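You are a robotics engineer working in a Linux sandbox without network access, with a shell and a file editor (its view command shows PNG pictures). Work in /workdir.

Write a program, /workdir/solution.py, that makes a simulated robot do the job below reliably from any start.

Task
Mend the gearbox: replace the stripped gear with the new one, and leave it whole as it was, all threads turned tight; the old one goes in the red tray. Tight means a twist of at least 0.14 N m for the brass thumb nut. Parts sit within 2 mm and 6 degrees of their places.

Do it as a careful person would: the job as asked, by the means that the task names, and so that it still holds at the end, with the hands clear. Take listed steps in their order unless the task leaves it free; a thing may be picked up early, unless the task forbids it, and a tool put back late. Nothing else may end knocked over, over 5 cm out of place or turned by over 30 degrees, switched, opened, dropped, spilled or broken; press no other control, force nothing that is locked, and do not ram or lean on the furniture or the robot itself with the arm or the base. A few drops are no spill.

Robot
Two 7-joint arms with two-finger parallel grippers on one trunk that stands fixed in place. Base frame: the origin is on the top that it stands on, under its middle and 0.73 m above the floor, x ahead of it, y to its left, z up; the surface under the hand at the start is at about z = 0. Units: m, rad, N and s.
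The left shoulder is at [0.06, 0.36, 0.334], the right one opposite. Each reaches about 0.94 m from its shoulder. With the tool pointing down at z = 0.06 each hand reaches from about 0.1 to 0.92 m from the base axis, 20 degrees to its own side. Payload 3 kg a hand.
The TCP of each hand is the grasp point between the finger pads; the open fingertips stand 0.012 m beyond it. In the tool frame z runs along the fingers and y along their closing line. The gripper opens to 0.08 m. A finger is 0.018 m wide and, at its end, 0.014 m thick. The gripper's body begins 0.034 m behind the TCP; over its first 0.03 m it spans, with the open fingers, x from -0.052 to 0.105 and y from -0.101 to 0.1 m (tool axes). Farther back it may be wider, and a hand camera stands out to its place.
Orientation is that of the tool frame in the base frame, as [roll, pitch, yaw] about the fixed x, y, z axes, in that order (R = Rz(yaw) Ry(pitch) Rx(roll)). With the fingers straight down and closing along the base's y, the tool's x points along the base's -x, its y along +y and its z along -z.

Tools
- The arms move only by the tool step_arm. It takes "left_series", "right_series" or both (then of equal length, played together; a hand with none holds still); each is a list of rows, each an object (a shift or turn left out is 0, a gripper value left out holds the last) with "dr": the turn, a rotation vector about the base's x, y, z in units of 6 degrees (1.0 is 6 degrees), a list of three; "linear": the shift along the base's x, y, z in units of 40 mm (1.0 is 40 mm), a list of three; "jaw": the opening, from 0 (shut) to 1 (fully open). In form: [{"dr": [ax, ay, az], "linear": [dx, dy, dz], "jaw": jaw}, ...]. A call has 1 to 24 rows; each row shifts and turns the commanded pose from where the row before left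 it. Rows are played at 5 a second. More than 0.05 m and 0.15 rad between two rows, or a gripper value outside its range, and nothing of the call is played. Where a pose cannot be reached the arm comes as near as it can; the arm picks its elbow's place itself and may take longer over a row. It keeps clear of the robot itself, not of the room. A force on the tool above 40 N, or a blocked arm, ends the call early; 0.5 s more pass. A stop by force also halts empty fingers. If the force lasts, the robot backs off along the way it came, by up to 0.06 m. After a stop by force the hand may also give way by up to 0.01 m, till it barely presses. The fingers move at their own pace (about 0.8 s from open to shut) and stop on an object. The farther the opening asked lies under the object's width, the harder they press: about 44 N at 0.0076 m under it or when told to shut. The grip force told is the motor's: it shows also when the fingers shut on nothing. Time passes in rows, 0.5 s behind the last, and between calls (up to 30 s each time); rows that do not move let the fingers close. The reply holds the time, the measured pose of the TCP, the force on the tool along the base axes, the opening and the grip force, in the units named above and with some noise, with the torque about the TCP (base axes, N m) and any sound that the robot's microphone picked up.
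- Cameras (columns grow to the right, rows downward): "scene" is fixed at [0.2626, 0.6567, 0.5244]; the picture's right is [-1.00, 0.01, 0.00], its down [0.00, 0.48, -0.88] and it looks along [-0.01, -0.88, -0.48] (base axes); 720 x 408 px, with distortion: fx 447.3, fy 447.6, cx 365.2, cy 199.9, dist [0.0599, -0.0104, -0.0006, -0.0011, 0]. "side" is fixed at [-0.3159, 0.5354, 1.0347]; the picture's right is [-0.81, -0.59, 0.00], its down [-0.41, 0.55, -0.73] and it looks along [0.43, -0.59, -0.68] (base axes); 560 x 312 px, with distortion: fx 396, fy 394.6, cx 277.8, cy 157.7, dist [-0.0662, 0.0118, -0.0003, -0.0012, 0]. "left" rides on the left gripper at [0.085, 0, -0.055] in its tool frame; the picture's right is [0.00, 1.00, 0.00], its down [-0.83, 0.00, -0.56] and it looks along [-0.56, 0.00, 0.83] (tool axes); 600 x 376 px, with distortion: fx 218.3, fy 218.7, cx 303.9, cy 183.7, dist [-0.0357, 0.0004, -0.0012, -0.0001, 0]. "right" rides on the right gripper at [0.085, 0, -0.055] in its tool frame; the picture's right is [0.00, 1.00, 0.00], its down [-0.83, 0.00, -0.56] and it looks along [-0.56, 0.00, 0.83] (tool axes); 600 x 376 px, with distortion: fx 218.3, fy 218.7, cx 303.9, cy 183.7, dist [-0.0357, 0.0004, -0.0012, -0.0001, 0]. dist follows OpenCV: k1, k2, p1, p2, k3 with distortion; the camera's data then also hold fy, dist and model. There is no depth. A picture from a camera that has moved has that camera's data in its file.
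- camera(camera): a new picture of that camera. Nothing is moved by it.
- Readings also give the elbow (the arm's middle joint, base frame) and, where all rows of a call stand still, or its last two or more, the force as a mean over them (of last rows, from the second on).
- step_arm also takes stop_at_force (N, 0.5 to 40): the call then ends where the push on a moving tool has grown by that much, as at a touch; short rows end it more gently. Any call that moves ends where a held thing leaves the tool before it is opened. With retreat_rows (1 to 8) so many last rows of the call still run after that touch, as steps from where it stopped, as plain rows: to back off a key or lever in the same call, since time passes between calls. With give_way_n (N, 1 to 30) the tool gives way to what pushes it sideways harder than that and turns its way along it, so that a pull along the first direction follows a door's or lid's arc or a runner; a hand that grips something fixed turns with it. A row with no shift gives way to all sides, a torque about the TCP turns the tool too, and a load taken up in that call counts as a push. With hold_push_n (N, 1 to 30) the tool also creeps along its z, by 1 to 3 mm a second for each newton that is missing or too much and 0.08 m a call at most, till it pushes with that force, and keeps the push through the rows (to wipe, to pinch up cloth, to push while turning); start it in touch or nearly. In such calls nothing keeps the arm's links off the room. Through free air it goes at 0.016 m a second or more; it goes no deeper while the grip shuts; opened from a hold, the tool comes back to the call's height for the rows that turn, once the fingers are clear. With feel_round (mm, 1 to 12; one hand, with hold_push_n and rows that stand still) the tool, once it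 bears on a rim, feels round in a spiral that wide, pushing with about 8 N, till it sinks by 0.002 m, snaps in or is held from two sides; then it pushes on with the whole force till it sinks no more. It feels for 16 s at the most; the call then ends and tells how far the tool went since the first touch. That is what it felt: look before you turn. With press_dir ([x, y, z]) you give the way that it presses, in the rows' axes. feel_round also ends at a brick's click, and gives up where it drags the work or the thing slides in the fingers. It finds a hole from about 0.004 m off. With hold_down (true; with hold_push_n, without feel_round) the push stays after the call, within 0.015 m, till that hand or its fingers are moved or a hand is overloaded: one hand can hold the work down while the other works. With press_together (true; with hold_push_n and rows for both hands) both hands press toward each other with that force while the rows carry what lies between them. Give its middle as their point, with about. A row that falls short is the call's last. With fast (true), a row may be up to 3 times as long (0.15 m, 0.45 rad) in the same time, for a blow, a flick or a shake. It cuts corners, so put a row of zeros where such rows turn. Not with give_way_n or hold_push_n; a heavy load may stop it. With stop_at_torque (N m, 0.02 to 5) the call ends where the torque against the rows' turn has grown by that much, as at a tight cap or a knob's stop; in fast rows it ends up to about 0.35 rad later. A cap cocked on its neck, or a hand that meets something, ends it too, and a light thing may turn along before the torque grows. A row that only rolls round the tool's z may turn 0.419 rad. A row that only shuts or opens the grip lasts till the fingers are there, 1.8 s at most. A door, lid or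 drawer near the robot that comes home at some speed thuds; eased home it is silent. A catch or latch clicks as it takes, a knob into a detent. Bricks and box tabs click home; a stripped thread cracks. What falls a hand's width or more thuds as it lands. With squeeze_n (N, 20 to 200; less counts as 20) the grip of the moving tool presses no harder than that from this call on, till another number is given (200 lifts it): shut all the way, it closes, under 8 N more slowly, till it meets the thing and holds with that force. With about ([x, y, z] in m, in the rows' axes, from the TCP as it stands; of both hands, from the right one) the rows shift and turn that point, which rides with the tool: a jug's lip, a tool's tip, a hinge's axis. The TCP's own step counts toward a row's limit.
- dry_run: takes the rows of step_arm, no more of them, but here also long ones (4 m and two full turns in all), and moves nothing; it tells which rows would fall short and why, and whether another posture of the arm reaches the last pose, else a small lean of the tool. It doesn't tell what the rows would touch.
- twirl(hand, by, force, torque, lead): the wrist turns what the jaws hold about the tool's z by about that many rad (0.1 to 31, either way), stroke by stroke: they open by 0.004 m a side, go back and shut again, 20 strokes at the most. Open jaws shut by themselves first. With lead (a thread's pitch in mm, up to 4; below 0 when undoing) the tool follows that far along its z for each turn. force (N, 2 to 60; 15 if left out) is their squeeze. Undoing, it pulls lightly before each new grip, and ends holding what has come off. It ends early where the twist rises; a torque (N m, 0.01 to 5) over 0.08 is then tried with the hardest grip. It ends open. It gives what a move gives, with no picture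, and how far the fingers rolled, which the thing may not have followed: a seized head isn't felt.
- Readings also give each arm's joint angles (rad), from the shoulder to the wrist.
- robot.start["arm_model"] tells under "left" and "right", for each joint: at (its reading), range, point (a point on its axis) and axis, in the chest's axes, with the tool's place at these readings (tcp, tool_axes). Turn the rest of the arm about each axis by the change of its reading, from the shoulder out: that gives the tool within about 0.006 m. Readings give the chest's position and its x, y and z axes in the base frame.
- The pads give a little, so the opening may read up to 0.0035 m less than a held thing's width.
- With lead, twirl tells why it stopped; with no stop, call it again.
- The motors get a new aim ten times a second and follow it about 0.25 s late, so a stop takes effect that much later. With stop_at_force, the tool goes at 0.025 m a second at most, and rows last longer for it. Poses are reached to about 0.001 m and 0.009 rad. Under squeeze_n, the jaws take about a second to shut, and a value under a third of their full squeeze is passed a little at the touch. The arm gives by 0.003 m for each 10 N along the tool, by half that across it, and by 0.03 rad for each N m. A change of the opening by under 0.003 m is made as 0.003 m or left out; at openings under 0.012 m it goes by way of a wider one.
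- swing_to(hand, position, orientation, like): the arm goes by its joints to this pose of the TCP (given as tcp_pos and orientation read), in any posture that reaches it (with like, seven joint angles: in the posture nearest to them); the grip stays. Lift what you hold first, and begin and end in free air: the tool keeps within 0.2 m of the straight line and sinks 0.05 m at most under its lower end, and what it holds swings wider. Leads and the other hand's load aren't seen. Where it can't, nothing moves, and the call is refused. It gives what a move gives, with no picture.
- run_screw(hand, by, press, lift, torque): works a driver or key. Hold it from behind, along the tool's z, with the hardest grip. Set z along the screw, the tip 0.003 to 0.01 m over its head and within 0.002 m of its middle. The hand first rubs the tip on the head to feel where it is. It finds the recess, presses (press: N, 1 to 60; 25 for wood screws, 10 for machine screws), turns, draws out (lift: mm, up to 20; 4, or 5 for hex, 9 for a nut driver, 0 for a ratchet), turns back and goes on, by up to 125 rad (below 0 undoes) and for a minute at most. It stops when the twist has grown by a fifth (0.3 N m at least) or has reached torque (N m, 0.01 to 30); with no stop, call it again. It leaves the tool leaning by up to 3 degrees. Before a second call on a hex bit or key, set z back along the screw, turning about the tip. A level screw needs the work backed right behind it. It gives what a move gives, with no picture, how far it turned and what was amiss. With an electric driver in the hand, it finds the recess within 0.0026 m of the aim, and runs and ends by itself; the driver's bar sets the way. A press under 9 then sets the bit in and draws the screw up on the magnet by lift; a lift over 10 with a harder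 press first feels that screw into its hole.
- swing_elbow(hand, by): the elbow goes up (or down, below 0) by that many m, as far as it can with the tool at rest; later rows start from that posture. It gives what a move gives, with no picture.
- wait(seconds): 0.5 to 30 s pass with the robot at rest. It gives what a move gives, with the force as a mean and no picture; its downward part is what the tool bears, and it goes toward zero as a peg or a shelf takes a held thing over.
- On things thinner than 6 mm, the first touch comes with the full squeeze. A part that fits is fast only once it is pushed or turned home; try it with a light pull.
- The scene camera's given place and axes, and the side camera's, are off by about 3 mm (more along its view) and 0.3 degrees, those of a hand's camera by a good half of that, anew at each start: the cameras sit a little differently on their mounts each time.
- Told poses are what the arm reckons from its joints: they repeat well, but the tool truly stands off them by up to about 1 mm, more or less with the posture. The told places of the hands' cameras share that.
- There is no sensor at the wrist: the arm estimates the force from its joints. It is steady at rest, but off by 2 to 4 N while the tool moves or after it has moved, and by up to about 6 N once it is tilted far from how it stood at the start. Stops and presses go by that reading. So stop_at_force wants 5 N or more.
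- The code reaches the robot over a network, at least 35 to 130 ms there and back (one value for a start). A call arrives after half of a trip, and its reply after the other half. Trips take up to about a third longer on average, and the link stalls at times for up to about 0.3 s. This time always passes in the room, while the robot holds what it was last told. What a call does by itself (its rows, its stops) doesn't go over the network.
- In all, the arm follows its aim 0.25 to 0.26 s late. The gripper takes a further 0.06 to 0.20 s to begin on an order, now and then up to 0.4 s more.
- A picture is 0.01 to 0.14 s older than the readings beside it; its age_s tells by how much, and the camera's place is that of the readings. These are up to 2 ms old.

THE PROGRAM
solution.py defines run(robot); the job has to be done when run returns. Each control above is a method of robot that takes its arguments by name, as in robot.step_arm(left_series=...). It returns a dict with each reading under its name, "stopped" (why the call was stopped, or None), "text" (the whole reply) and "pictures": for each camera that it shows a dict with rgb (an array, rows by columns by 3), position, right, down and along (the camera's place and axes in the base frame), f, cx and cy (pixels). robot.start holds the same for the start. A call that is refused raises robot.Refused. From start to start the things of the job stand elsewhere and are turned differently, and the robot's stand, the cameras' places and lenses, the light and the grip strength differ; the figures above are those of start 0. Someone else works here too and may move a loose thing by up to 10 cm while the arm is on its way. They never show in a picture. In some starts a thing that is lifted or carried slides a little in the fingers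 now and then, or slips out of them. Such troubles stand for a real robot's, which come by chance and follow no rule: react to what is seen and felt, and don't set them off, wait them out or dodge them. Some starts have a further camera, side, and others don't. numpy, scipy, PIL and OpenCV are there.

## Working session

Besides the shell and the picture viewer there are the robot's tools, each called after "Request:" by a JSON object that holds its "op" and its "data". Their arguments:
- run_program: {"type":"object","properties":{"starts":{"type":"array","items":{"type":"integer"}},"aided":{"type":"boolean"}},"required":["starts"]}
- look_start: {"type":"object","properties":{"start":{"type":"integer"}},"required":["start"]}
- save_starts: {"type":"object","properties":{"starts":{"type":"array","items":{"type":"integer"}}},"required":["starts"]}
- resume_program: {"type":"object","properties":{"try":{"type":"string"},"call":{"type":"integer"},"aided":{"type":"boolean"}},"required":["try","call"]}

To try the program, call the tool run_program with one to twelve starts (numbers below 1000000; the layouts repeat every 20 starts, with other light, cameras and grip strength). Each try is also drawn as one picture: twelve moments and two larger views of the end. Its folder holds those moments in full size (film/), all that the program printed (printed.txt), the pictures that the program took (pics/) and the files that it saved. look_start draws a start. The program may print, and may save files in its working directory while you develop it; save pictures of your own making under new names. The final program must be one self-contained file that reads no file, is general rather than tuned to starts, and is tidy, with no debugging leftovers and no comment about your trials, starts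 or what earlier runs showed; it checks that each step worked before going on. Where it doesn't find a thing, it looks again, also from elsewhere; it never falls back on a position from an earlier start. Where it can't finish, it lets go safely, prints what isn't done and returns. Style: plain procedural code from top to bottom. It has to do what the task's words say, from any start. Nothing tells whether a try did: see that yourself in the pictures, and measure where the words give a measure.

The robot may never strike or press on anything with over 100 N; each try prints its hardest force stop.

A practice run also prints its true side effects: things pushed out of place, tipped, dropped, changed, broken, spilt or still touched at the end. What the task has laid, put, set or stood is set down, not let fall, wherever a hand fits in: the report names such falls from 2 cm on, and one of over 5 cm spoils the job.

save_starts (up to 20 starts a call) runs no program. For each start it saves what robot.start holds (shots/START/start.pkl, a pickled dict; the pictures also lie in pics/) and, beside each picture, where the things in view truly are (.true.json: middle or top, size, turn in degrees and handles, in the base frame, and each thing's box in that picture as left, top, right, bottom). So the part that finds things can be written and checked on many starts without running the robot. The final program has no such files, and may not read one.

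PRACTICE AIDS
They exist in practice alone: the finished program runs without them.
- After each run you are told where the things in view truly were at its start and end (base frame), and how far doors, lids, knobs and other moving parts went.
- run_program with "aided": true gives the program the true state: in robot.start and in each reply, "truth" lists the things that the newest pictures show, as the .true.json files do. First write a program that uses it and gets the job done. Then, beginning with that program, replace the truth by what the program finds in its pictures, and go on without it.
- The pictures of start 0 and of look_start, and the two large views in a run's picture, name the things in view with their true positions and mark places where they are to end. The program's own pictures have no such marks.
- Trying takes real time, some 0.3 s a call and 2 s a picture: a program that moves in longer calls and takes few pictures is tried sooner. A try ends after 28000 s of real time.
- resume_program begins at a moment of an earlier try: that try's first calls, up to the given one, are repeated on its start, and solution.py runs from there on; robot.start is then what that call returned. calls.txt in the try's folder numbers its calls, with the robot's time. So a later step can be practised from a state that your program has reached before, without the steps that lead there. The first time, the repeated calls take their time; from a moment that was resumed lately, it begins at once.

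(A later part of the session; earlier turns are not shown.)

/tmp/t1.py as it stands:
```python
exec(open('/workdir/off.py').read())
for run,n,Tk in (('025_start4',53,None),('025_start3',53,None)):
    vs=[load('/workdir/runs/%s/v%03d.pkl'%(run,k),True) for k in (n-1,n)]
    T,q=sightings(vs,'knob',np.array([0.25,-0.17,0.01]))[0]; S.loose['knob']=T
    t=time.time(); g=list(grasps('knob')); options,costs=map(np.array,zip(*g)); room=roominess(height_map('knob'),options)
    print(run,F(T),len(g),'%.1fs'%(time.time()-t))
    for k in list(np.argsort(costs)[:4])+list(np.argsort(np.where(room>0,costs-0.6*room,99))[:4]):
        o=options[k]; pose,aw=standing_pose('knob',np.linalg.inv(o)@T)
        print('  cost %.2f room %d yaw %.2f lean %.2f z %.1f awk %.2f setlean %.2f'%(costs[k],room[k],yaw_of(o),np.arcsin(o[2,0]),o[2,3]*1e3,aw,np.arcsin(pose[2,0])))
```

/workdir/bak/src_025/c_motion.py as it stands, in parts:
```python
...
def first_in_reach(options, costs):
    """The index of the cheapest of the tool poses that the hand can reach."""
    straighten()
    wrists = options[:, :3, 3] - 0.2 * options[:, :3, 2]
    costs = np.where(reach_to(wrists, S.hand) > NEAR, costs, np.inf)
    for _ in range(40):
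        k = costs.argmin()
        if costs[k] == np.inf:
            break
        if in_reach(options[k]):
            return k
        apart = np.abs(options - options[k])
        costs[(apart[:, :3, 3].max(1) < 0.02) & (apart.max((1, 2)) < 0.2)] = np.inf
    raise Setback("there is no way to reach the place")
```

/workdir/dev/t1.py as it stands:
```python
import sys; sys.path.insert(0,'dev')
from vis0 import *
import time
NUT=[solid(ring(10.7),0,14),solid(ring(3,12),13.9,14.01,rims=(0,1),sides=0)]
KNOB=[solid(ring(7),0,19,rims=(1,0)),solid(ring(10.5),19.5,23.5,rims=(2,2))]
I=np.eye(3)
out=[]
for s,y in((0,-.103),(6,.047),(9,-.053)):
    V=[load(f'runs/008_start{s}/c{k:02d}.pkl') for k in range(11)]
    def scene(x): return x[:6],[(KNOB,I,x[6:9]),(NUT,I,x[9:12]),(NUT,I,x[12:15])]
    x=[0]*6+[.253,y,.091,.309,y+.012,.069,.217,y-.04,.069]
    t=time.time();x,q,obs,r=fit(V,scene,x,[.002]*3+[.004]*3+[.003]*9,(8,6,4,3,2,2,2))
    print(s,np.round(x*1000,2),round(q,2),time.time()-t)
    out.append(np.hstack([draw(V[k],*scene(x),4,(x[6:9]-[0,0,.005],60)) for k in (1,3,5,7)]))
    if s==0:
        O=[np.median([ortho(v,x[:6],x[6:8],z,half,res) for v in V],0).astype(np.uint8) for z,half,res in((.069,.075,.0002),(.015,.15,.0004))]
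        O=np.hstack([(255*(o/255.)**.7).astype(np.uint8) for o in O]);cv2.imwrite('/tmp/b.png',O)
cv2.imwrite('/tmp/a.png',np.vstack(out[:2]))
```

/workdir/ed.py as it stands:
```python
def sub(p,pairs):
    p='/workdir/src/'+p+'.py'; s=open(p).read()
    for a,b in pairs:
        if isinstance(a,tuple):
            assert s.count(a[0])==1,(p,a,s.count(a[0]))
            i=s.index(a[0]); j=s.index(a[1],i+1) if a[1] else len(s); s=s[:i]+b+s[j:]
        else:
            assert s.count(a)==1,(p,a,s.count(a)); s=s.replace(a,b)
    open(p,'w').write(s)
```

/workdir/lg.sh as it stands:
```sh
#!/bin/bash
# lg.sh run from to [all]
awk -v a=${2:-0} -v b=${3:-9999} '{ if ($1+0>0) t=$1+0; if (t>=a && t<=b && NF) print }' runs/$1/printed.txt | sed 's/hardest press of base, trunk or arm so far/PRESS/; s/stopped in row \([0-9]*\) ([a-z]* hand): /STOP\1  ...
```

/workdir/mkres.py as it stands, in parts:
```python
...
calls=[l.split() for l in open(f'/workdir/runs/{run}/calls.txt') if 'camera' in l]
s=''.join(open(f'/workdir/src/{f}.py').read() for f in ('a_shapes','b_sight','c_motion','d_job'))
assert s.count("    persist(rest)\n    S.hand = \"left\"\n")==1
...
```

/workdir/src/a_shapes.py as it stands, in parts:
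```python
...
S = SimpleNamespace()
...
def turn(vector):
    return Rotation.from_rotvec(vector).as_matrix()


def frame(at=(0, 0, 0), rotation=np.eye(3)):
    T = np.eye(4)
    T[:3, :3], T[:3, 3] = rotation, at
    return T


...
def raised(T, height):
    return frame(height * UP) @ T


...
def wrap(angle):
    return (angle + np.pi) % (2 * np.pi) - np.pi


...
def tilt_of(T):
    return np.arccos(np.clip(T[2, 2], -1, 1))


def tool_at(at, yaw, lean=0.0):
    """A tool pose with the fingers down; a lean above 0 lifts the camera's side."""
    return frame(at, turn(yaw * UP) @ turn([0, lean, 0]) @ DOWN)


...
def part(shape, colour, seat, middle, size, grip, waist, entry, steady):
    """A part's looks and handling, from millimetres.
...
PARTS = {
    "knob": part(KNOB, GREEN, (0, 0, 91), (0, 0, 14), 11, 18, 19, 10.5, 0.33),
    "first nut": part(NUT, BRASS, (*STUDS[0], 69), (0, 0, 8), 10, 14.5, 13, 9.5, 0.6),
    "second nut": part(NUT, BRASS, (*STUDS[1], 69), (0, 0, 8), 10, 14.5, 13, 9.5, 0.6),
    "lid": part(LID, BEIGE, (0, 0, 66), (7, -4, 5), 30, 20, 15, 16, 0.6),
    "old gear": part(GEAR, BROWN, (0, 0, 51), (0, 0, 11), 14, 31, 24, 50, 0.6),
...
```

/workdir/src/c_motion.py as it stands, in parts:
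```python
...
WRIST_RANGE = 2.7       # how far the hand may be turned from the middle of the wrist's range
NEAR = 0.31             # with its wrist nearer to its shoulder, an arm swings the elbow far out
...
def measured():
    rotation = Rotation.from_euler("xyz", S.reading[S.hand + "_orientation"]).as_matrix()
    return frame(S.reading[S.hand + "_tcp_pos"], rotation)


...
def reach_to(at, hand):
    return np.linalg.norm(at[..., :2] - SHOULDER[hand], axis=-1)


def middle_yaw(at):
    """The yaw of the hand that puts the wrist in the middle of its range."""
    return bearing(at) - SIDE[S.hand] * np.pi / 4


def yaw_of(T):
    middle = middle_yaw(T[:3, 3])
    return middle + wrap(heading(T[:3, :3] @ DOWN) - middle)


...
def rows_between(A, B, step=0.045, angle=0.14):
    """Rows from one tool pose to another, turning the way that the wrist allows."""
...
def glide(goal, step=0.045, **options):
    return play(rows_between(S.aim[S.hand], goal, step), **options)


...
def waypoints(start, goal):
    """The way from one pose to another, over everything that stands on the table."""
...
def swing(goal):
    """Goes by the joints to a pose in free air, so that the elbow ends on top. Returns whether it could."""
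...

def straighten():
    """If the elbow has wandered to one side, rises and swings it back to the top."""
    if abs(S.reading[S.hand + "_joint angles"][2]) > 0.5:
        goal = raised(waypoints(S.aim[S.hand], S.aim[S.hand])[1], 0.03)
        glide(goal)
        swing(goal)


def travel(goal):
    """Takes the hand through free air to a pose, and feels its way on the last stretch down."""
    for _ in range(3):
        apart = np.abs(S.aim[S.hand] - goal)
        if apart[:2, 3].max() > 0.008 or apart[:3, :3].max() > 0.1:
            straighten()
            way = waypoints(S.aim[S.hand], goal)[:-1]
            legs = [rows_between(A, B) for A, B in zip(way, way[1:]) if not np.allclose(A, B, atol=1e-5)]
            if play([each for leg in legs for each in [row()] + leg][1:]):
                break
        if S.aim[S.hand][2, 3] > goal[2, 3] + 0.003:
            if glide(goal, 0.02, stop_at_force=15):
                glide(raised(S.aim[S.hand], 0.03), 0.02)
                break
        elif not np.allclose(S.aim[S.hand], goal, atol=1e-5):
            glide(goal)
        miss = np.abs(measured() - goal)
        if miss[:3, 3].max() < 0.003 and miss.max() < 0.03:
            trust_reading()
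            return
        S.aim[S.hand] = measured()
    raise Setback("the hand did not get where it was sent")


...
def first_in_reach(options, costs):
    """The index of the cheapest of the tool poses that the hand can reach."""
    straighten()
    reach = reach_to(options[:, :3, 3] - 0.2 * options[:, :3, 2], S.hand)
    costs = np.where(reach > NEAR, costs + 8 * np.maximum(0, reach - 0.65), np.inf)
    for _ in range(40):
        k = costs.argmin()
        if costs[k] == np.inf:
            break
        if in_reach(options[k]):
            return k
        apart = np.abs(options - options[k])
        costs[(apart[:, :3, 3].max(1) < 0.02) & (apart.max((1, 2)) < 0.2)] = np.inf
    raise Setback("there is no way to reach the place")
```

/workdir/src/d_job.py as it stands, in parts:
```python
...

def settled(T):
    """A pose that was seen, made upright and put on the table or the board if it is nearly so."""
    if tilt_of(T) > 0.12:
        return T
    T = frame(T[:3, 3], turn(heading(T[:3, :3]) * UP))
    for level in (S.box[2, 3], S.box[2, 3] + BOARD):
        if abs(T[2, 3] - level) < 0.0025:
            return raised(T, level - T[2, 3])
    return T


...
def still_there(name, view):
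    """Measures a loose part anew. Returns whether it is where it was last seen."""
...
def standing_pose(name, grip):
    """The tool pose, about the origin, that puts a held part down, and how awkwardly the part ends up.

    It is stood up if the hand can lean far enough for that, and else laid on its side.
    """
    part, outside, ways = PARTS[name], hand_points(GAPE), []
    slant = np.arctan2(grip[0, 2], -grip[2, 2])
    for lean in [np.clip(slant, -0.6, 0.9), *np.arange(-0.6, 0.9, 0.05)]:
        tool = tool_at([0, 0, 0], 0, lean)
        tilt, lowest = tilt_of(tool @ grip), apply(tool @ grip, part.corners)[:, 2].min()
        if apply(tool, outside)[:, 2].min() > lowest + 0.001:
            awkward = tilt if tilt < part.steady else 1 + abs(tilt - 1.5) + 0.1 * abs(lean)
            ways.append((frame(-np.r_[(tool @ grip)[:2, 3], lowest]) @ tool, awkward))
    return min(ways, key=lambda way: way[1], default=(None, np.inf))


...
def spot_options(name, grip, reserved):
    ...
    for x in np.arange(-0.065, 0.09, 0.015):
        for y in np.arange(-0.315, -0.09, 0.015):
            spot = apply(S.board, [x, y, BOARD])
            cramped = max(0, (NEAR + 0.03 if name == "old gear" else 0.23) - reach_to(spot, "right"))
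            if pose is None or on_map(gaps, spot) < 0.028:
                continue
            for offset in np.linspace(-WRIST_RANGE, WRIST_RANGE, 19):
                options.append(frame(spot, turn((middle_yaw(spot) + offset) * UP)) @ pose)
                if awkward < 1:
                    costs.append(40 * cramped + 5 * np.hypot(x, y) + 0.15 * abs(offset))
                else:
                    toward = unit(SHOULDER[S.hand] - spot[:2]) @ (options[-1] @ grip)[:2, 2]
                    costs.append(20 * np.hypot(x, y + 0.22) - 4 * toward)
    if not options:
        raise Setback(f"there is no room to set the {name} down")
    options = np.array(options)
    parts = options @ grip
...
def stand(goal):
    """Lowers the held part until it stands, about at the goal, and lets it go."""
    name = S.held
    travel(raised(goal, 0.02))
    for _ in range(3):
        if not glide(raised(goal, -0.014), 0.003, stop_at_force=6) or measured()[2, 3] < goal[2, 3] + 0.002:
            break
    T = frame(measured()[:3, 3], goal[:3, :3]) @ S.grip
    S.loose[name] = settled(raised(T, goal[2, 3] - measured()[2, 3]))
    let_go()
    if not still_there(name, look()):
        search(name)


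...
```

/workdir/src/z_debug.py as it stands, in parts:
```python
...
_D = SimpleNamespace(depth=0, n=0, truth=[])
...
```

```bash
cd /workdir && W=200 ./lg.sh 026_start4 710 890 | grep -v "fit \|blobs\|inspect\|STOP\|set_down\|stand <\|^Setback.*seen" | cut -c1-175
```

```text
 711.0 .. look 3 <188.4 -172.8 125.3 y-1.323 t0.002v> w 79.9 
 711.0 .. recognise knob [256.0, -188.0, 16.0] -> (<264.0 -190.5 17.4 y2.911 t1.498> 1.593)
 711.0 pick knob left
 715.1 . choose_grasp knob -> <251.4 -185.2 23.8 y1.729 t0.000v> 
 725.1 . look 4 <250.9 -184.7 84.0 y1.730 t0.002v> w 37.2 knob[252, -188, 18] y73.0 t81
 725.1 . still_there knob #4 -> True 
 729.1 . look 5 <250.9 -184.8 24.0 y1.723 t0.001v> w 37.2 knob[252, -188, 18] y73.0 t81
 729.1 . still_there knob #5 -> True 
 731.4 look 6 <251.1 -184.3 44.2 y1.721 t0.000v> w 28.1 held knob <252.2 -191.7 37.3 y2.904 t1.497> knob[252, -188, 38] y73.0 t82
 731.4 held_squarely #6 -> False 
 731.4 . choose_spot -> <254.5 -257.9 24.9 y0.638 t0.000v> 
 745.3 . look 7 <254.9 -257.1 95.5 y0.643 t0.004v> w 28.1 held knob <248.9 -261.6 88.6 y1.825 t1.500> knob[252, -259, 90] y12.0 t82
 745.3 . held_squarely #7 -> False 
 753.8 .. look 8 <255.0 -256.7 58.5 y0.642 t0.002v> w 37.9 knob[253, -260, 18] y12.0 t82
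 753.8 .. still_there knob #8 -> False 
 753.8 .. search knob
 762.8 .... look 9 <249.8 -261.3 85.5 y-1.262 t0.003v> w 79.9 knob[253, -260, 18] y12.0 t82
 768.2 .... look 10 <249.4 -261.5 85.3 y0.339 t0.003v> w 79.9 knob[253, -260, 18] y12.0 t82
 768.2 .... recognise knob [256.0, -260.0, 16.0] -> (<256.0 -271.0 17.2 y1.775 t1.495> 1.622)
 768.2 pick knob left
 770.8 .. in_reach <251.5 -249.1 26.2 y1.772 t0.750v> -> False 
 770.8 . choose_grasp knob -> <251.8 -250.3 28.8 y-1.369 t0.450v> 
 779.0 . look 11 <252.7 -250.2 88.6 y-1.367 t0.449v> w 38.4 knob[253, -260, 18] y12.0 t82
 779.0 . still_there knob #11 -> True 
 783.2 . look 12 <250.5 -250.2 28.5 y-1.335 t0.449v> w 38.4 knob[253, -260, 18] y12.0 t82
 783.2 . still_there knob #12 -> True 
 785.9 look 13 <250.5 -250.0 48.5 y-1.337 t0.449v> w 18.7 held knob <255.5 -270.8 36.9 y1.812 t1.495> knob[253, -260, 38] y12.0 t82
 785.9 held_squarely #13 -> False 
 785.9 .. in_reach <229.2 -176.1 34.6 y-2.341 t0.900v> -> False 
 785.9 .. in_reach <199.0 -175.9 34.6 y-2.393 t0.900v> -> False 
 785.9 .. in_reach <228.3 -174.7 34.6 y-2.641 t0.900v> -> False 
 785.9 .. in_reach <259.4 -176.3 34.6 y-2.291 t0.900v> -> False 
 785.9 .. in_reach <198.1 -174.5 34.6 y-2.693 t0.900v> -> False 
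 785.9 .. in_reach <197.8 -172.8 34.6 y-2.993 t0.900v> -> False 
 785.9 .. in_reach <303.6 -190.2 34.6 y-2.530 t0.900v> -> False 
 785.9 .. in_reach <243.3 -204.7 34.6 y-2.633 t0.900v> -> False 
 785.9 .. in_reach <200.2 -177.1 34.6 y-2.093 t0.900v> -> False 
 785.9 .. in_reach <230.5 -177.2 34.6 y-2.041 t0.900v> -> False 
 785.9 .. in_reach <302.9 -203.5 34.6 y-2.840 t0.900v> -> False 
 785.9 .. in_reach <260.7 -177.3 34.6 y-1.991 t0.900v> -> False 
 785.9 .. in_reach <257.9 -218.2 34.6 y-2.917 t0.900v> -> False 
 785.9 . choose_spot -> <333.7 -190.4 34.6 y-2.486 t0.900v> 
 797.1 . look 14 <332.7 -190.3 104.6 y-2.486 t0.903v> w 18.7 held knob <337.5 -187.1 80.0 y0.662 t0.127> knob[339, -186, 93] y-74.0 t4
 797.1 . held_squarely #14 -> False 
 805.8 .. look 15 <333.9 -190.4 68.4 y-2.485 t0.901v> w 37.7 knob[339, -187, 22] y-74.0 t0
 805.8 .. still_there knob #15 -> True 
 805.8 pick knob left
 808.3 .. swing False [0.679, 0.808, 0.866, 1.63, -1.25, 1.763, -0.62] -> [0.679, 0.808, 0.866, 1.63, -1.25, 1.763, -0.62]
 808.3 .. in_reach <339.2 -186.5 27.3 y-0.121 t0.106v> -> False 
 808.3 .. in_reach <339.2 -186.5 27.3 y0.272 t0.140v> -> False 
 808.3 . choose_grasp knob -> <337.8 -186.3 33.0 y-0.121 t0.300v> 
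 810.4 . swing False [0.468, 1.07, 1.292, 1.614, -1.545, 2.073, -0.609] -> [0.468, 1.07, 1.292, 1.614, -1.545, 2.073, -0.609]
 820.2 . look 16 <336.3 -185.6 93.6 y-0.125 t0.304v> w 37.7 knob[339, -187, 22] y-74.0 t0
 820.2 . still_there knob #16 -> True 
 825.0 . look 17 <338.3 -185.2 33.0 y-0.125 t0.304v> w 37.7 knob[339, -187, 22] y-74.0 t0
 825.0 . still_there knob #17 -> True 
 827.5 look 18 <337.5 -185.2 53.5 y-0.125 t0.302v> w 18.7 held knob <336.8 -185.0 29.4 y0.661 t0.154> knob[339, -186, 41] y-74.0 t1
 827.5 held_squarely #18 -> False 
 832.5 .. swing True [-0.033, 1.107, 1.464, 1.991, -1.48, 1.368, 1.824] -> [0.607, 0.372, 0.553, 2.058, -0.707, 0.719, 1.522]
 832.5 . choose_spot -> <249.0 -172.9 34.0 y2.467 t0.359v> 
 835.7 . swing True [0.585, 0.316, 0.583, 2.053, -0.641, 0.761, 1.464] -> [1.391, 0.271, -0.258, 2.077, -0.304, 0.667, 1.248]
 845.4 . look 19 <248.4 -171.6 104.5 y2.469 t0.356v> w 18.7 held knob <247.9 -171.0 80.4 y-3.035 t0.114> knob[247, -170, 93] y74.0 t3
 845.4 . held_squarely #19 -> False 
 853.7 .. look 20 <248.9 -172.9 69.7 y2.470 t0.354v> w 37.7 knob[247, -171, 22] y74.0 t0
 853.7 .. still_there knob #20 -> True 
 853.7 pick knob left
 853.7 . choose_grasp knob -> <249.1 -172.9 28.1 y2.110 t0.080v> 
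 859.8 . look 21 <248.9 -173.3 87.7 y2.112 t0.080v> w 37.7 knob[247, -171, 22] y74.0 t0
 859.8 . still_there knob #21 -> True 
 863.9 . look 22 <248.3 -172.7 28.2 y2.112 t0.080v> w 37.7 knob[247, -171, 22] y74.0 t0
 863.9 . still_there knob #22 -> True 
 866.5 look 23 <247.8 -172.1 47.9 y2.112 t0.080v> w 18.7 held knob <247.0 -170.9 30.1 y-3.038 t0.121> knob[247, -171, 42] y74.0 t0
 866.5 held_squarely #23 -> False 
 866.5 . choose_spot -> <248.9 -217.8 27.6 y-2.041 t0.018v> 
 875.4 . look 24 <247.8 -217.7 97.7 y-2.039 t0.019v> w 18.7 held knob <247.4 -217.2 79.9 y-0.901 t0.089> knob[247, -219, 91] y-164.0 t3
 875.4 . held_squarely #24 -> False 
 883.9 .. look 25 <248.3 -217.7 63.4 y-2.039 t0.019v> w 37.7 knob[248, -218, 22] y-164.0 t0
 883.9 .. still_there knob #25 -> True 
 883.9 pick knob left
 883.9 . choose_grasp knob -> <248.8 -217.3 26.8 y-2.040 t0.000v> 
 885.4 . look 26 <248.4 -217.0 86.6 y-2.039 t0.004v> w 37.7 knob[248, -218, 22] y-164.0 t0
 885.4 . still_there knob #26 -> True 
 889.5 . look 27 <249.0 -217.8 26.8 y-2.039 t0.004v> w 37.7 knob[248, -218, 22] y-164.0 t0
 889.5 . still_there knob #27 -> True 
Setback: the knob could not be taken squarely.
```

```bash
cd /workdir && cat > /tmp/x.py <<'EOF'
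_D.verbose = 0
def _before():
    travel(tool_at([0.26, -0.22, 0.16], -1.6))
    straighten()
    import collections
    why = collections.Counter()
    for lean in (-0.5, 0.75):
        print('lean', lean, ' wrist displaced toward (deg from +x): ', list(range(0, 360, 20)))
        for y in (-0.10, -0.18, -0.26, -0.34):
            line = ''
            for x in (0.20, 0.26, 0.33):
                for d in np.radians(range(0, 360, 20)):
                    yaw = d + np.pi * (lean < 0)
                    g = tool_at([x, y, 0.034], yaw, lean)
                    if abs(wrap(yaw - middle_yaw(g[:3, 3]))) > WRIST_RANGE: line += '_'; continue
                    way = waypoints(S.aim[S.hand], g)
                    rows = [e for A, B in zip(way, way[1:]) for e in rows_between(A, B, 0.2, 0.6)]
                    t = S.robot.dry_run(left_series=rows[:24])['text']
                    line += '.' if 'fall short' in t else '#'
                    if 'fall short' in t: why[''.join(c for c in t if not c.isdigit())[:230]] += 1
                line += '  '
            print(y, line, flush=True)
    for w, n in why.most_common(4): print(n, w)
    global _LAST; _LAST = 0
EOF
python3 mkres.py 025_start4 50 10 /tmp/x.py
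```

```text
resume at ['439', '688.4', 's', 'camera'] 688.3 None {'new gear': 0.0, 'lid': 0.0, 'first nut': 0.0, 'second nut': np.float64(1.0842021724855044e-18)} ['knob', 'old gear']
```

Request:
{"op": "resume_program", "data": {"try": "025_start4", "call": 439}}

```text
start 4: the program ran to its end; ended at 747 s after 374 calls; force stops 0; side effects: none; picture: runs/027_start4/film.png
truly, at the start (base frame, m): gear middle [0.198, -0.236, 0.025], turned 136.0 degrees; gearbox lid middle [0.263, -0.064, 0.076], turned -90.0 degrees; brass thumb nut middle [0.309, -0.041, 0.076], turned -90.0 degrees; brass thumb nut middle [0.217, -0.093, 0.076], turned -90.0 degrees; swing knob middle [0.253, -0.053, 0.104], turned -90.0 degrees; scrap top [0.263, 0.202, 0.013], turned -90.0 degrees; gearbox leaflet middle [0.509, -0.065, 0.133], turned -93.0 degrees; yellow t-shirt middle [0.479, -0.453, 0.035], its own corners (two of the hem, then the upper outer ends) [[0.56, -0.458, 0.002], [0.484, -0.476, 0.001], [0.463, -0.355, 0.001], [0.54, -0.526, 0.003]], the middle of its top edge [0.387, -0.4, 0.002], 17% lying open; motor on its stand middle [0.26, 0.001, 0.061], turned -90.0 degrees; blue shorts middle [0.502, 0.333, 0.033], its own corners (two of the hem, then the upper outer ends) [[0.554, 0.324, 0.001], [0.549, 0.441, 0.001], [0.441, 0.455, 0.003], [0.414, 0.306, 0.003]], the middle of its top edge [0.486, 0.411, 0.001], 18% lying open
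truly, at the end (base frame, m): gearbox lid middle [0.263, -0.063, 0.076], turned -91.0 degrees; brass thumb nut middle [0.309, -0.04, 0.076], turned 141.0 degrees; brass thumb nut middle [0.217, -0.092, 0.076], turned 159.0 degrees; swing knob middle [0.252, -0.188, 0.018], turned 73.0 degrees; stripped gear middle [0.261, 0.202, 0.029], turned 36.0 degrees; scrap top [0.263, 0.203, 0.013], turned -90.0 degrees
es the last pose from here)
11 left hand would fall short: row , ,  (row : the arm would meet the other arm; short by . m and . rad; no clear posture reaches the last pose from here)
9 left hand would fall short: row ,  (row : the arm is stretched; short by . m and . rad; no clear posture reaches the last pose from here)
The gearbox is mended, and the old gear is in the red tray.
 691.7  ===== <lambda>
 691.7  ===== w
 691.7  rest
 744.8 . swing True [1.154, 0.319, 0.091, 1.944, -0.035, 0.878, -0.337] -> [0.705, -0.461, 0.009, 2.545, 0.002, 1.054, 0.709]
 746.9 . swing True [0.705, -0.461, 0.009, 2.545, 0.002, 1.054, 0.709] -> [-0.075, -0.337, 0.059, 1.843, 0.019, 1.634, -0.019]
```

```bash
cd /workdir && grep -v "^ *$" runs/027_start4/printed.txt | head -16 | cut -c1-260
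```

```text
lean -0.5  wrist displaced toward (deg from +x):  [0, 20, 40, 60, 80, 100, 120, 140, 160, 180, 200, 220, 240, 260, 280, 300, 320, 340]
-0.1 ###########___####  ############__####  ############___###  
-0.18 #########..___####  ##########..__####  ############__####  
-0.26 #####......___...#  ########...___####  ###########.__####  
-0.34 ###........___..##  #####......___...#  ##########..__....  
lean 0.75  wrist displaced toward (deg from +x):  [0, 20, 40, 60, 80, 100, 120, 140, 160, 180, 200, 220, 240, 260, 280, 300, 320, 340]
-0.1 ##___###......####  ###__#####..######  ###___############  
-0.18 ##___..........###  ###__###.....#####  ###__#############  
-0.26 ##___............#  ##___#..........##  ###__####........#  
-0.34 ##___.............  ##___.............  .##__###..........  
14 left hand would fall short: row ,  (row : the arm would meet the other arm; short by . m and . rad; another posture of the arm reaches the last pose)
13 left hand would fall short: row ,  (row : the arm would meet the other arm; short by . m and . rad; no clear posture reaches the last pose from here)
11 left hand would fall short: row , ,  (row : the arm would meet the other arm; short by . m and . rad; no clear posture reaches the last pose from here)
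9 left hand would fall short: row ,  (row : the arm is stretched; short by . m and . rad; no clear posture reaches the last pose from here)
The gearbox is mended, and the old gear is in the red tray.
 691.7  ===== <lambda>
```

```bash
cd /workdir && python3 - <<'EOF'
exec(open('/workdir/ed.py').read())
sub('c_motion',[
(("def straighten():","def travel(goal):"),'''def straighten():
    """If the elbow has wandered to one side, rises and swings it back to the top."""
    if abs(S.reading[S.hand + "_joint angles"][2]) > 0.5:
        top = raised(waypoints(S.aim[S.hand], S.aim[S.hand])[1], 0.03)
        glide(top)
        central = np.array([0.32, 0, max(top[2, 3], 0.2)])
        for goal in (tool_at(top[:3, 3], yaw_of(top)), tool_at(central, middle_yaw(central))):
            glide(goal)
            if swing(goal):
                return


'''),
(("    reach = reach_to(options","    for _ in range(40):"),'''    wrists = options[:, :3, 3] - 0.2 * options[:, :3, 2]
    reach = reach_to(wrists, S.hand)
    inward = reach - reach_to(options[:, :3, 3], S.hand)
    costs = costs + 8 * np.maximum(0, reach - 0.65) + 10 * np.maximum(0, inward)
    costs[(reach < NEAR) | (inward < -0.09)] = np.inf
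'''),
('''    """The index of the cheapest of the tool poses that the hand can reach."""''',
'''    """The index of the cheapest of the tool poses that the hand can reach.

    The wrist is kept from the shoulder, and from leaning toward it so far that the forearm comes low.
    """'''),
])
sub('d_job',[
(("def settled(T):","    T = frame(T[:3, 3], turn(heading"),'''def settled(T, tilt=0.15):
    """A pose, made upright and put on the table or the board if it is nearly so."""
    if tilt_of(T) > tilt:
        return T
'''),
("    S.loose[name] = settled(raised(T, goal[2, 3] - measured()[2, 3]))","    S.loose[name] = settled(raised(T, goal[2, 3] - measured()[2, 3]), PARTS[name].steady + 0.05)"),
("        if abs(T[2, 3] - level) < 0.0025:","        if abs(T[2, 3] - level) < 0.003:"),
("    for lean in [np.clip(slant, -0.6, 0.9), *np.arange(-0.6, 0.9, 0.05)]:","    for lean in [np.clip(slant, -0.6, 0.9), *np.arange(-0.6, 0.91, 0.05)]:"),
("            awkward = tilt if tilt < part.steady else 1 + abs(tilt - 1.5) + 0.1 * abs(lean)",
 "            upright = tilt + 1.2 * max(0, abs(lean) - 0.6)\n            awkward = upright if tilt < part.steady else 1.5 + abs(tilt - 1.5) + 0.1 * abs(lean)"),
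("                if awkward < 1:","                if awkward < 1.5:"),
])
sub('a_shapes',[("10.5, 0.33)","10.5, 0.3)")])
EOF
python3 /tmp/t1.py | head -9;  python3 mkres.py 025_start3 50 10
```

```text
025_start4 <264.1 -190.0 17.1 y2.972 t1.479> 90 0.4s
  cost 4.83 room 0 yaw -3.32 lean 0.75 z 26.4 awk 0.23 setlean -0.50
  cost 6.15 room 0 yaw -0.17 lean -0.45 z 29.1 awk 0.46 setlean 0.75
  cost 6.97 room 0 yaw -0.17 lean -0.30 z 25.3 awk 0.64 setlean 0.90
  cost 10.92 room 0 yaw -3.32 lean 0.00 z 23.8 awk 1.52 setlean 0.00
  cost 13.04 room 3 yaw -4.69 lean 0.00 z 23.8 awk 1.51 setlean 0.10
  cost 13.24 room 3 yaw -4.69 lean -0.30 z 25.3 awk 1.52 setlean -0.20
  cost 13.28 room 3 yaw -4.49 lean 0.00 z 23.8 awk 1.51 setlean 0.05
  cost 13.34 room 3 yaw -4.69 lean 0.30 z 25.3 awk 1.54 setlean 0.40
resume at ['446', '707.1', 's', 'camera'] 707.0 None {'new gear': 0.0, 'lid': 0.0, 'first nut': 0.0, 'second nut': np.float64(1.0842021724855044e-18)} ['knob', 'old gear']
```

Request:
{"op": "resume_program", "data": {"try": "025_start3", "call": 446, "aided": true}}

```text
start 3: the program ran to its end; ended at 950 s after 188 calls; force stops 0; side effects: none; picture: runs/028_start3/film.png
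truly, at the start (base frame, m): gear middle [0.261, -0.196, 0.025], turned 121.0 degrees; gearbox lid middle [0.263, -0.064, 0.076], turned -90.0 degrees; brass thumb nut middle [0.309, -0.041, 0.076], turned -90.0 degrees; brass thumb nut middle [0.217, -0.093, 0.076], turned -90.0 degrees; swing knob middle [0.253, -0.053, 0.104], turned -90.0 degrees; scrap top [0.263, 0.202, 0.013], turned -90.0 degrees; gearbox leaflet middle [0.518, -0.013, 0.133], turned -88.0 degrees; blue shorts middle [0.502, 0.333, 0.033], its own corners (two of the hem, then the upper outer ends) [[0.554, 0.324, 0.001], [0.549, 0.441, 0.001], [0.441, 0.455, 0.003], [0.414, 0.306, 0.003]], the middle of its top edge [0.486, 0.411, 0.001], 18% lying open; motor on its stand middle [0.26, 0.001, 0.061], turned -90.0 degrees; yellow t-shirt middle [0.479, -0.453, 0.035], its own corners (two of the hem, then the upper outer ends) [[0.56, -0.458, 0.002], [0.484, -0.476, 0.001], [0.463, -0.355, 0.001], [0.54, -0.526, 0.003]], the middle of its top edge [0.387, -0.4, 0.002], 17% lying open; red tray middle [0.263, 0.202, 0.02], turned -90.0 degrees; repair board middle [0.263, -0.058, 0.005], turned -90.0 degrees
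truly, at the end (base frame, m): gear middle [0.251, -0.053, 0.067], turned 177.0 degrees; gearbox lid middle [0.261, -0.065, 0.076], turned -91.0 degrees; brass thumb nut middle [0.307, -0.042, 0.076], turned -133.0 degrees; brass thumb nut middle [0.214, -0.093, 0.076], turned -157.0 degrees; swing knob middle [0.251, -0.053, 0.104], turned 25.0 degrees; stripped gear middle [0.264, 0.199, 0.029], turned 40.0 degrees; scrap top [0.262, 0.202, 0.013], turned -90.0 degrees
109.4 y-1.060 t0.009v> lag 3.3 F [0.5, 4.1, 11.8] M -0.05 w 19.2 41.5 heard: snap
 944.4  look 31 <250.5 -52.0 144.3 y-1.062 t0.009v> w 38.2  lid[261, -65, 76] y-91.0 t0 knob[251, -53, 104] y25.0 t0
 944.4  check_seated knob #31
 944.4 .   fit <250.1 -53.6 91.0 y-0.016 t0.000> -> (<250.3 -53.7 90.4 y-0.016 t0.044> 0.9231) 
The gearbox is mended, and the old gear is in the red tray.
 944.4  ===== <lambda>
 944.4  ===== w
 944.4  rest
 947.4 . swing True [1.19, -0.112, -0.054, 2.522, -0.002, 0.723, 0.077] -> [0.696, -0.461, 0.016, 2.543, 0.01, 1.059, 0.707]
 949.6 . swing True [0.696, -0.461, 0.016, 2.543, 0.01, 1.059, 0.707] -> [-0.075, -0.332, 0.059, 1.836, 0.019, 1.639, -0.017]
```

```bash
cd /workdir && cat > brief.sh <<'EOF'
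#!/bin/bash
W=220 ./lg.sh $1 $2 $3 | grep -v "fit \|blobs\|inspect\|STOP\|set_down\|stand <\|still_there.*True\|=====\|sink\|work_in\| rest" | cut -c1-170
EOF
chmod +x brief.sh; ./brief.sh 028_start3 710 1200
```

```text
 712.5 . look 1 <336.2 -189.7 86.8 y-0.124 t0.006v> w 37.8 
 712.5 . still_there knob #1 -> False 
Setback: the knob is not where it was seen.
 712.5 search knob
 718.9 .. look 2 <336.0 -189.1 84.2 y-1.091 t0.003v> w 80.0 
 724.2 .. look 3 <335.5 -189.2 85.2 y0.510 t0.003v> w 80.0 
 724.2 .. recognise knob [260.0, -156.0, 16.0] -> (<250.0 -149.0 17.3 y-0.617 t1.471> 1.487)
 724.2 pick knob left
 728.0 . choose_grasp knob -> <268.2 -161.9 26.8 y-0.617 t0.750v> 
 735.5 . look 4 <268.9 -162.8 87.9 y-0.617 t0.743v> w 37.1 knob[261, -157, 18] y52.0 t81
 739.5 . look 5 <267.9 -162.8 26.7 y-0.609 t0.745v> w 37.1 knob[261, -157, 18] y52.0 t81
 741.7 look 6 <267.8 -162.5 46.8 y-0.609 t0.745v> w 19.4 held knob <249.4 -149.6 37.4 y-0.613 t1.471> knob[260, -157, 38] y51.0 t82
 741.7 held_squarely #6 -> False 
 741.7 . choose_spot -> <262.1 -232.2 35.3 y-2.329 t0.500v> 
Setback: the knob slipped out of the fingers.
 748.3 search knob
 753.7 .. swing True [0.749, 0.435, 0.525, 1.925, -0.279, 0.855, -0.749] -> [1.201, 0.38, 0.042, 1.929, -0.024, 0.836, -0.913]
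 759.0 .. look 7 <262.1 -227.2 84.8 y-1.227 t0.003v> w 79.6 
 764.4 .. look 8 <262.4 -226.9 85.1 y0.377 t0.002v> w 79.6 
 764.4 .. recognise knob [328.0, -284.0, 16.0] -> (<313.9 -273.1 17.3 y-0.620 t1.504> 1.541)
 764.4 .. recognise knob [308.0, -272.0, 32.0] -> (<313.9 -273.1 17.4 y-0.625 t1.508> 1.539)
 764.4 .. recognise knob [344.0, -300.0, 8.0] -> (<314.1 -273.2 17.0 y-0.625 t1.507> 1.526)
 764.4 pick knob left
 769.1 . choose_grasp knob -> <329.6 -282.9 23.6 y-0.229 t0.000v> 
 775.0 . look 9 <330.2 -283.1 83.0 y-0.228 t0.003v> w 38.5 knob[325, -281, 18] y-16.0 t83
 779.0 . look 10 <330.2 -282.9 23.5 y-0.228 t0.004v> w 38.5 knob[325, -281, 18] y-16.0 t83
 781.5 look 11 <330.7 -282.3 43.8 y-0.229 t0.004v> w 18.7 held knob <313.9 -278.4 37.8 y-0.621 t1.504> knob[324, -279, 39] y-11.0 t83
 781.5 held_squarely #11 -> False 
 781.5 .. in_reach <237.1 -263.1 24.3 y2.111 t0.000v> -> False 
 781.5 .. in_reach <233.1 -266.4 24.3 y2.411 t0.000v> -> False 
 781.5 . choose_spot -> <241.9 -261.2 24.3 y1.811 t0.000v> 
 793.9 . look 12 <240.4 -261.0 94.2 y1.812 t0.002v> w 18.7 held knob <244.5 -277.7 88.2 y1.422 t1.505> knob[241, -269, 90] y107.0 t83
 793.9 . held_squarely #12 -> False 
 802.2 .. look 13 <241.6 -261.0 57.8 y1.812 t0.002v> w 37.7 knob[246, -269, 18] y163.0 t81
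 802.2 .. still_there knob #13 -> False 
 802.2 .. search knob
 803.6 .... in_reach <245.9 -278.2 85.0 y-1.273 t0.000v> -> False 
 814.1 .... look 14 <246.2 -276.5 85.3 y-0.871 t0.005v> w 80.0 knob[246, -269, 18] y163.0 t81
 819.5 .... look 15 <247.1 -278.3 84.9 y-2.474 t0.002v> w 80.0 knob[246, -269, 18] y163.0 t81
 819.5 .... recognise knob [244.0, -268.0, 16.0] -> (<246.0 -281.4 17.6 y1.568 t1.492> 1.506)
 819.5 pick knob left
 824.2 .. swing False [0.709, 0.639, 0.675, 1.726, -0.478, 0.949, -0.899] -> [0.709, 0.639, 0.675, 1.726, -0.478, 0.949, -0.899]
 828.4 .. swing True [0.284, -0.119, 0.67, 2.564, 0.124, 0.677, -0.878] -> [0.806, -0.096, 0.14, 2.564, 0.024, 0.67, -0.806]
 828.4 . choose_grasp knob -> <246.1 -260.3 29.3 y-1.574 t0.450v> 
 833.7 . look 16 <245.6 -260.5 89.9 y-1.572 t0.449v> w 37.7 knob[246, -269, 18] y163.0 t81
 837.5 . look 17 <245.8 -260.2 29.0 y-1.555 t0.447v> w 37.7 knob[246, -269, 18] y163.0 t81
 839.8 look 18 <245.6 -259.3 49.1 y-1.555 t0.447v> w 18.7 held knob <245.9 -279.9 37.3 y1.587 t1.492> knob[246, -268, 38] y164.0 t82
 839.8 held_squarely #18 -> False 
 839.8 .. in_reach <304.1 -204.3 35.8 y-2.844 t0.750v> -> False 
 839.8 .. in_reach <259.0 -218.9 35.8 y-2.921 t0.750v> -> False 
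 839.8 .. in_reach <184.1 -173.2 35.8 y-3.023 t0.750v> -> False 
 839.8 . choose_spot -> <334.2 -204.5 35.8 y-2.800 t0.750v> 
 849.2 . look 19 <331.9 -205.4 106.2 y-2.772 t0.726v> w 18.7 held knob <333.5 -204.4 81.7 y0.369 t0.319> knob[338, -203, 93] y46.0 t15
 849.2 . held_squarely #19 -> False 
 857.5 .. look 20 <333.4 -204.6 70.3 y-2.774 t0.724v> w 37.7 knob[337, -204, 22] y45.0 t0
 857.5 pick knob left
 857.5 . choose_grasp knob -> <334.9 -203.9 27.0 y-0.136 t0.000v> 
 868.4 . look 21 <336.1 -204.6 87.2 y-0.136 t0.004v> w 37.7 knob[337, -204, 22] y45.0 t0
 872.3 . look 22 <335.6 -203.6 26.6 y-0.136 t0.004v> w 37.7 knob[337, -204, 22] y45.0 t0
 875.1 look 23 <335.3 -203.9 47.8 y-0.138 t0.004v> w 19.8 held knob <334.8 -203.9 30.1 y0.341 t0.001> knob[337, -203, 43] y45.0 t1
 875.1 held_squarely #23 -> True 
 875.1 thread_on knob
 879.0 . look 24 <251.9 -53.5 131.3 y-0.491 t0.003v> w 19.8 held knob <251.5 -53.3 113.6 y-0.012 t0.001> gear[251, -53, 67] y177.0 t0 lid[261, -64, 76] y-91.0 t0 knob[253
 879.0 . held_squarely #24 0.009 -> True 
 889.1 .. feel_for_pin
 893.0 press_knob
 895.4 . play 1 <249.7 -52.9 108.9 y-0.489 t0.010v> lag 4.6 F [-1.2, 5.8, 15.3] M 0.37 w 19.8 41.8 heard: snap
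 898.4 look 25 <249.4 -52.6 143.8 y-0.489 t0.011v> w 37.7 lid[261, -64, 76] y-91.0 t0 knob[251, -53, 104] y25.0 t0
 898.4 check_seated knob #25
Setback: the knob does not sit in its place.
 898.4 search knob
 902.1 .. look 26 <250.5 -52.7 164.7 y-1.125 t0.004v> w 80.0 knob[251, -53, 104] y25.0 t0
 903.8 .. look 27 <250.5 -52.8 164.2 y0.484 t0.002v> w 80.0 knob[251, -53, 104] y25.0 t0
 903.8 .. recognise knob [252.0, -52.0, 104.0] -> (<250.3 -53.1 90.6 y0.003 t0.031> 1.722)
 903.8 .. recognise knob [268.0, -92.0, 32.0] -> (<267.0 -112.3 18.9 y1.543 t1.597> 0.6178)
 903.8 .. recognise knob [288.0, -32.0, 32.0] -> (<279.4 -38.9 32.5 y0.618 t1.567> 0.3546)
 903.8 take_off knob left
 911.4 . look 28 <250.0 -53.3 159.2 y-1.065 t0.005v> w 37.7 knob[251, -53, 104] y25.0 t0
 923.9 . play 1 <250.1 -53.0 123.0 y-1.060 t0.005v> lag 0.5 F [2.1, -1.0, 0.5] M -0.01 w 19.2 42.0 heard: pop
 924.9 look 29 <250.0 -52.9 127.6 y-1.060 t0.005v> w 19.2 held knob <250.1 -53.2 109.6 y-0.015 t0.000> gear[251, -53, 67] y177.0 t0 lid[261, -65, 76] y-91.0 t0 nut[214, -
 924.9 held_squarely #29 -> True 
 924.9 thread_on knob
 925.9 . look 30 <249.9 -52.9 131.4 y-1.060 t0.005v> w 19.2 held knob <250.0 -53.2 113.4 y-0.015 t0.000> gear[251, -53, 67] y177.0 t0 lid[261, -65, 76] y-91.0 t0 knob[250
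 925.9 . held_squarely #30 0.009 -> True 
 935.9 .. feel_for_pin
 939.8 press_knob
 941.4 . play 1 <250.6 -52.5 109.4 y-1.060 t0.009v> lag 3.3 F [0.5, 4.1, 11.8] M -0.05 w 19.2 41.5 heard: snap
 944.4 look 31 <250.5 -52.0 144.3 y-1.062 t0.009v> w 38.2 lid[261, -65, 76] y-91.0 t0 knob[251, -53, 104] y25.0 t0
 944.4 check_seated knob #31
The gearbox is mended, and the old gear is in the red tray.
 947.4 . swing True [1.19, -0.112, -0.054, 2.522, -0.002, 0.723, 0.077] -> [0.696, -0.461, 0.016, 2.543, 0.01, 1.059, 0.707]
 949.6 . swing True [0.696, -0.461, 0.016, 2.543, 0.01, 1.059, 0.707] -> [-0.075, -0.332, 0.059, 1.836, 0.019, 1.639, -0.017]
```

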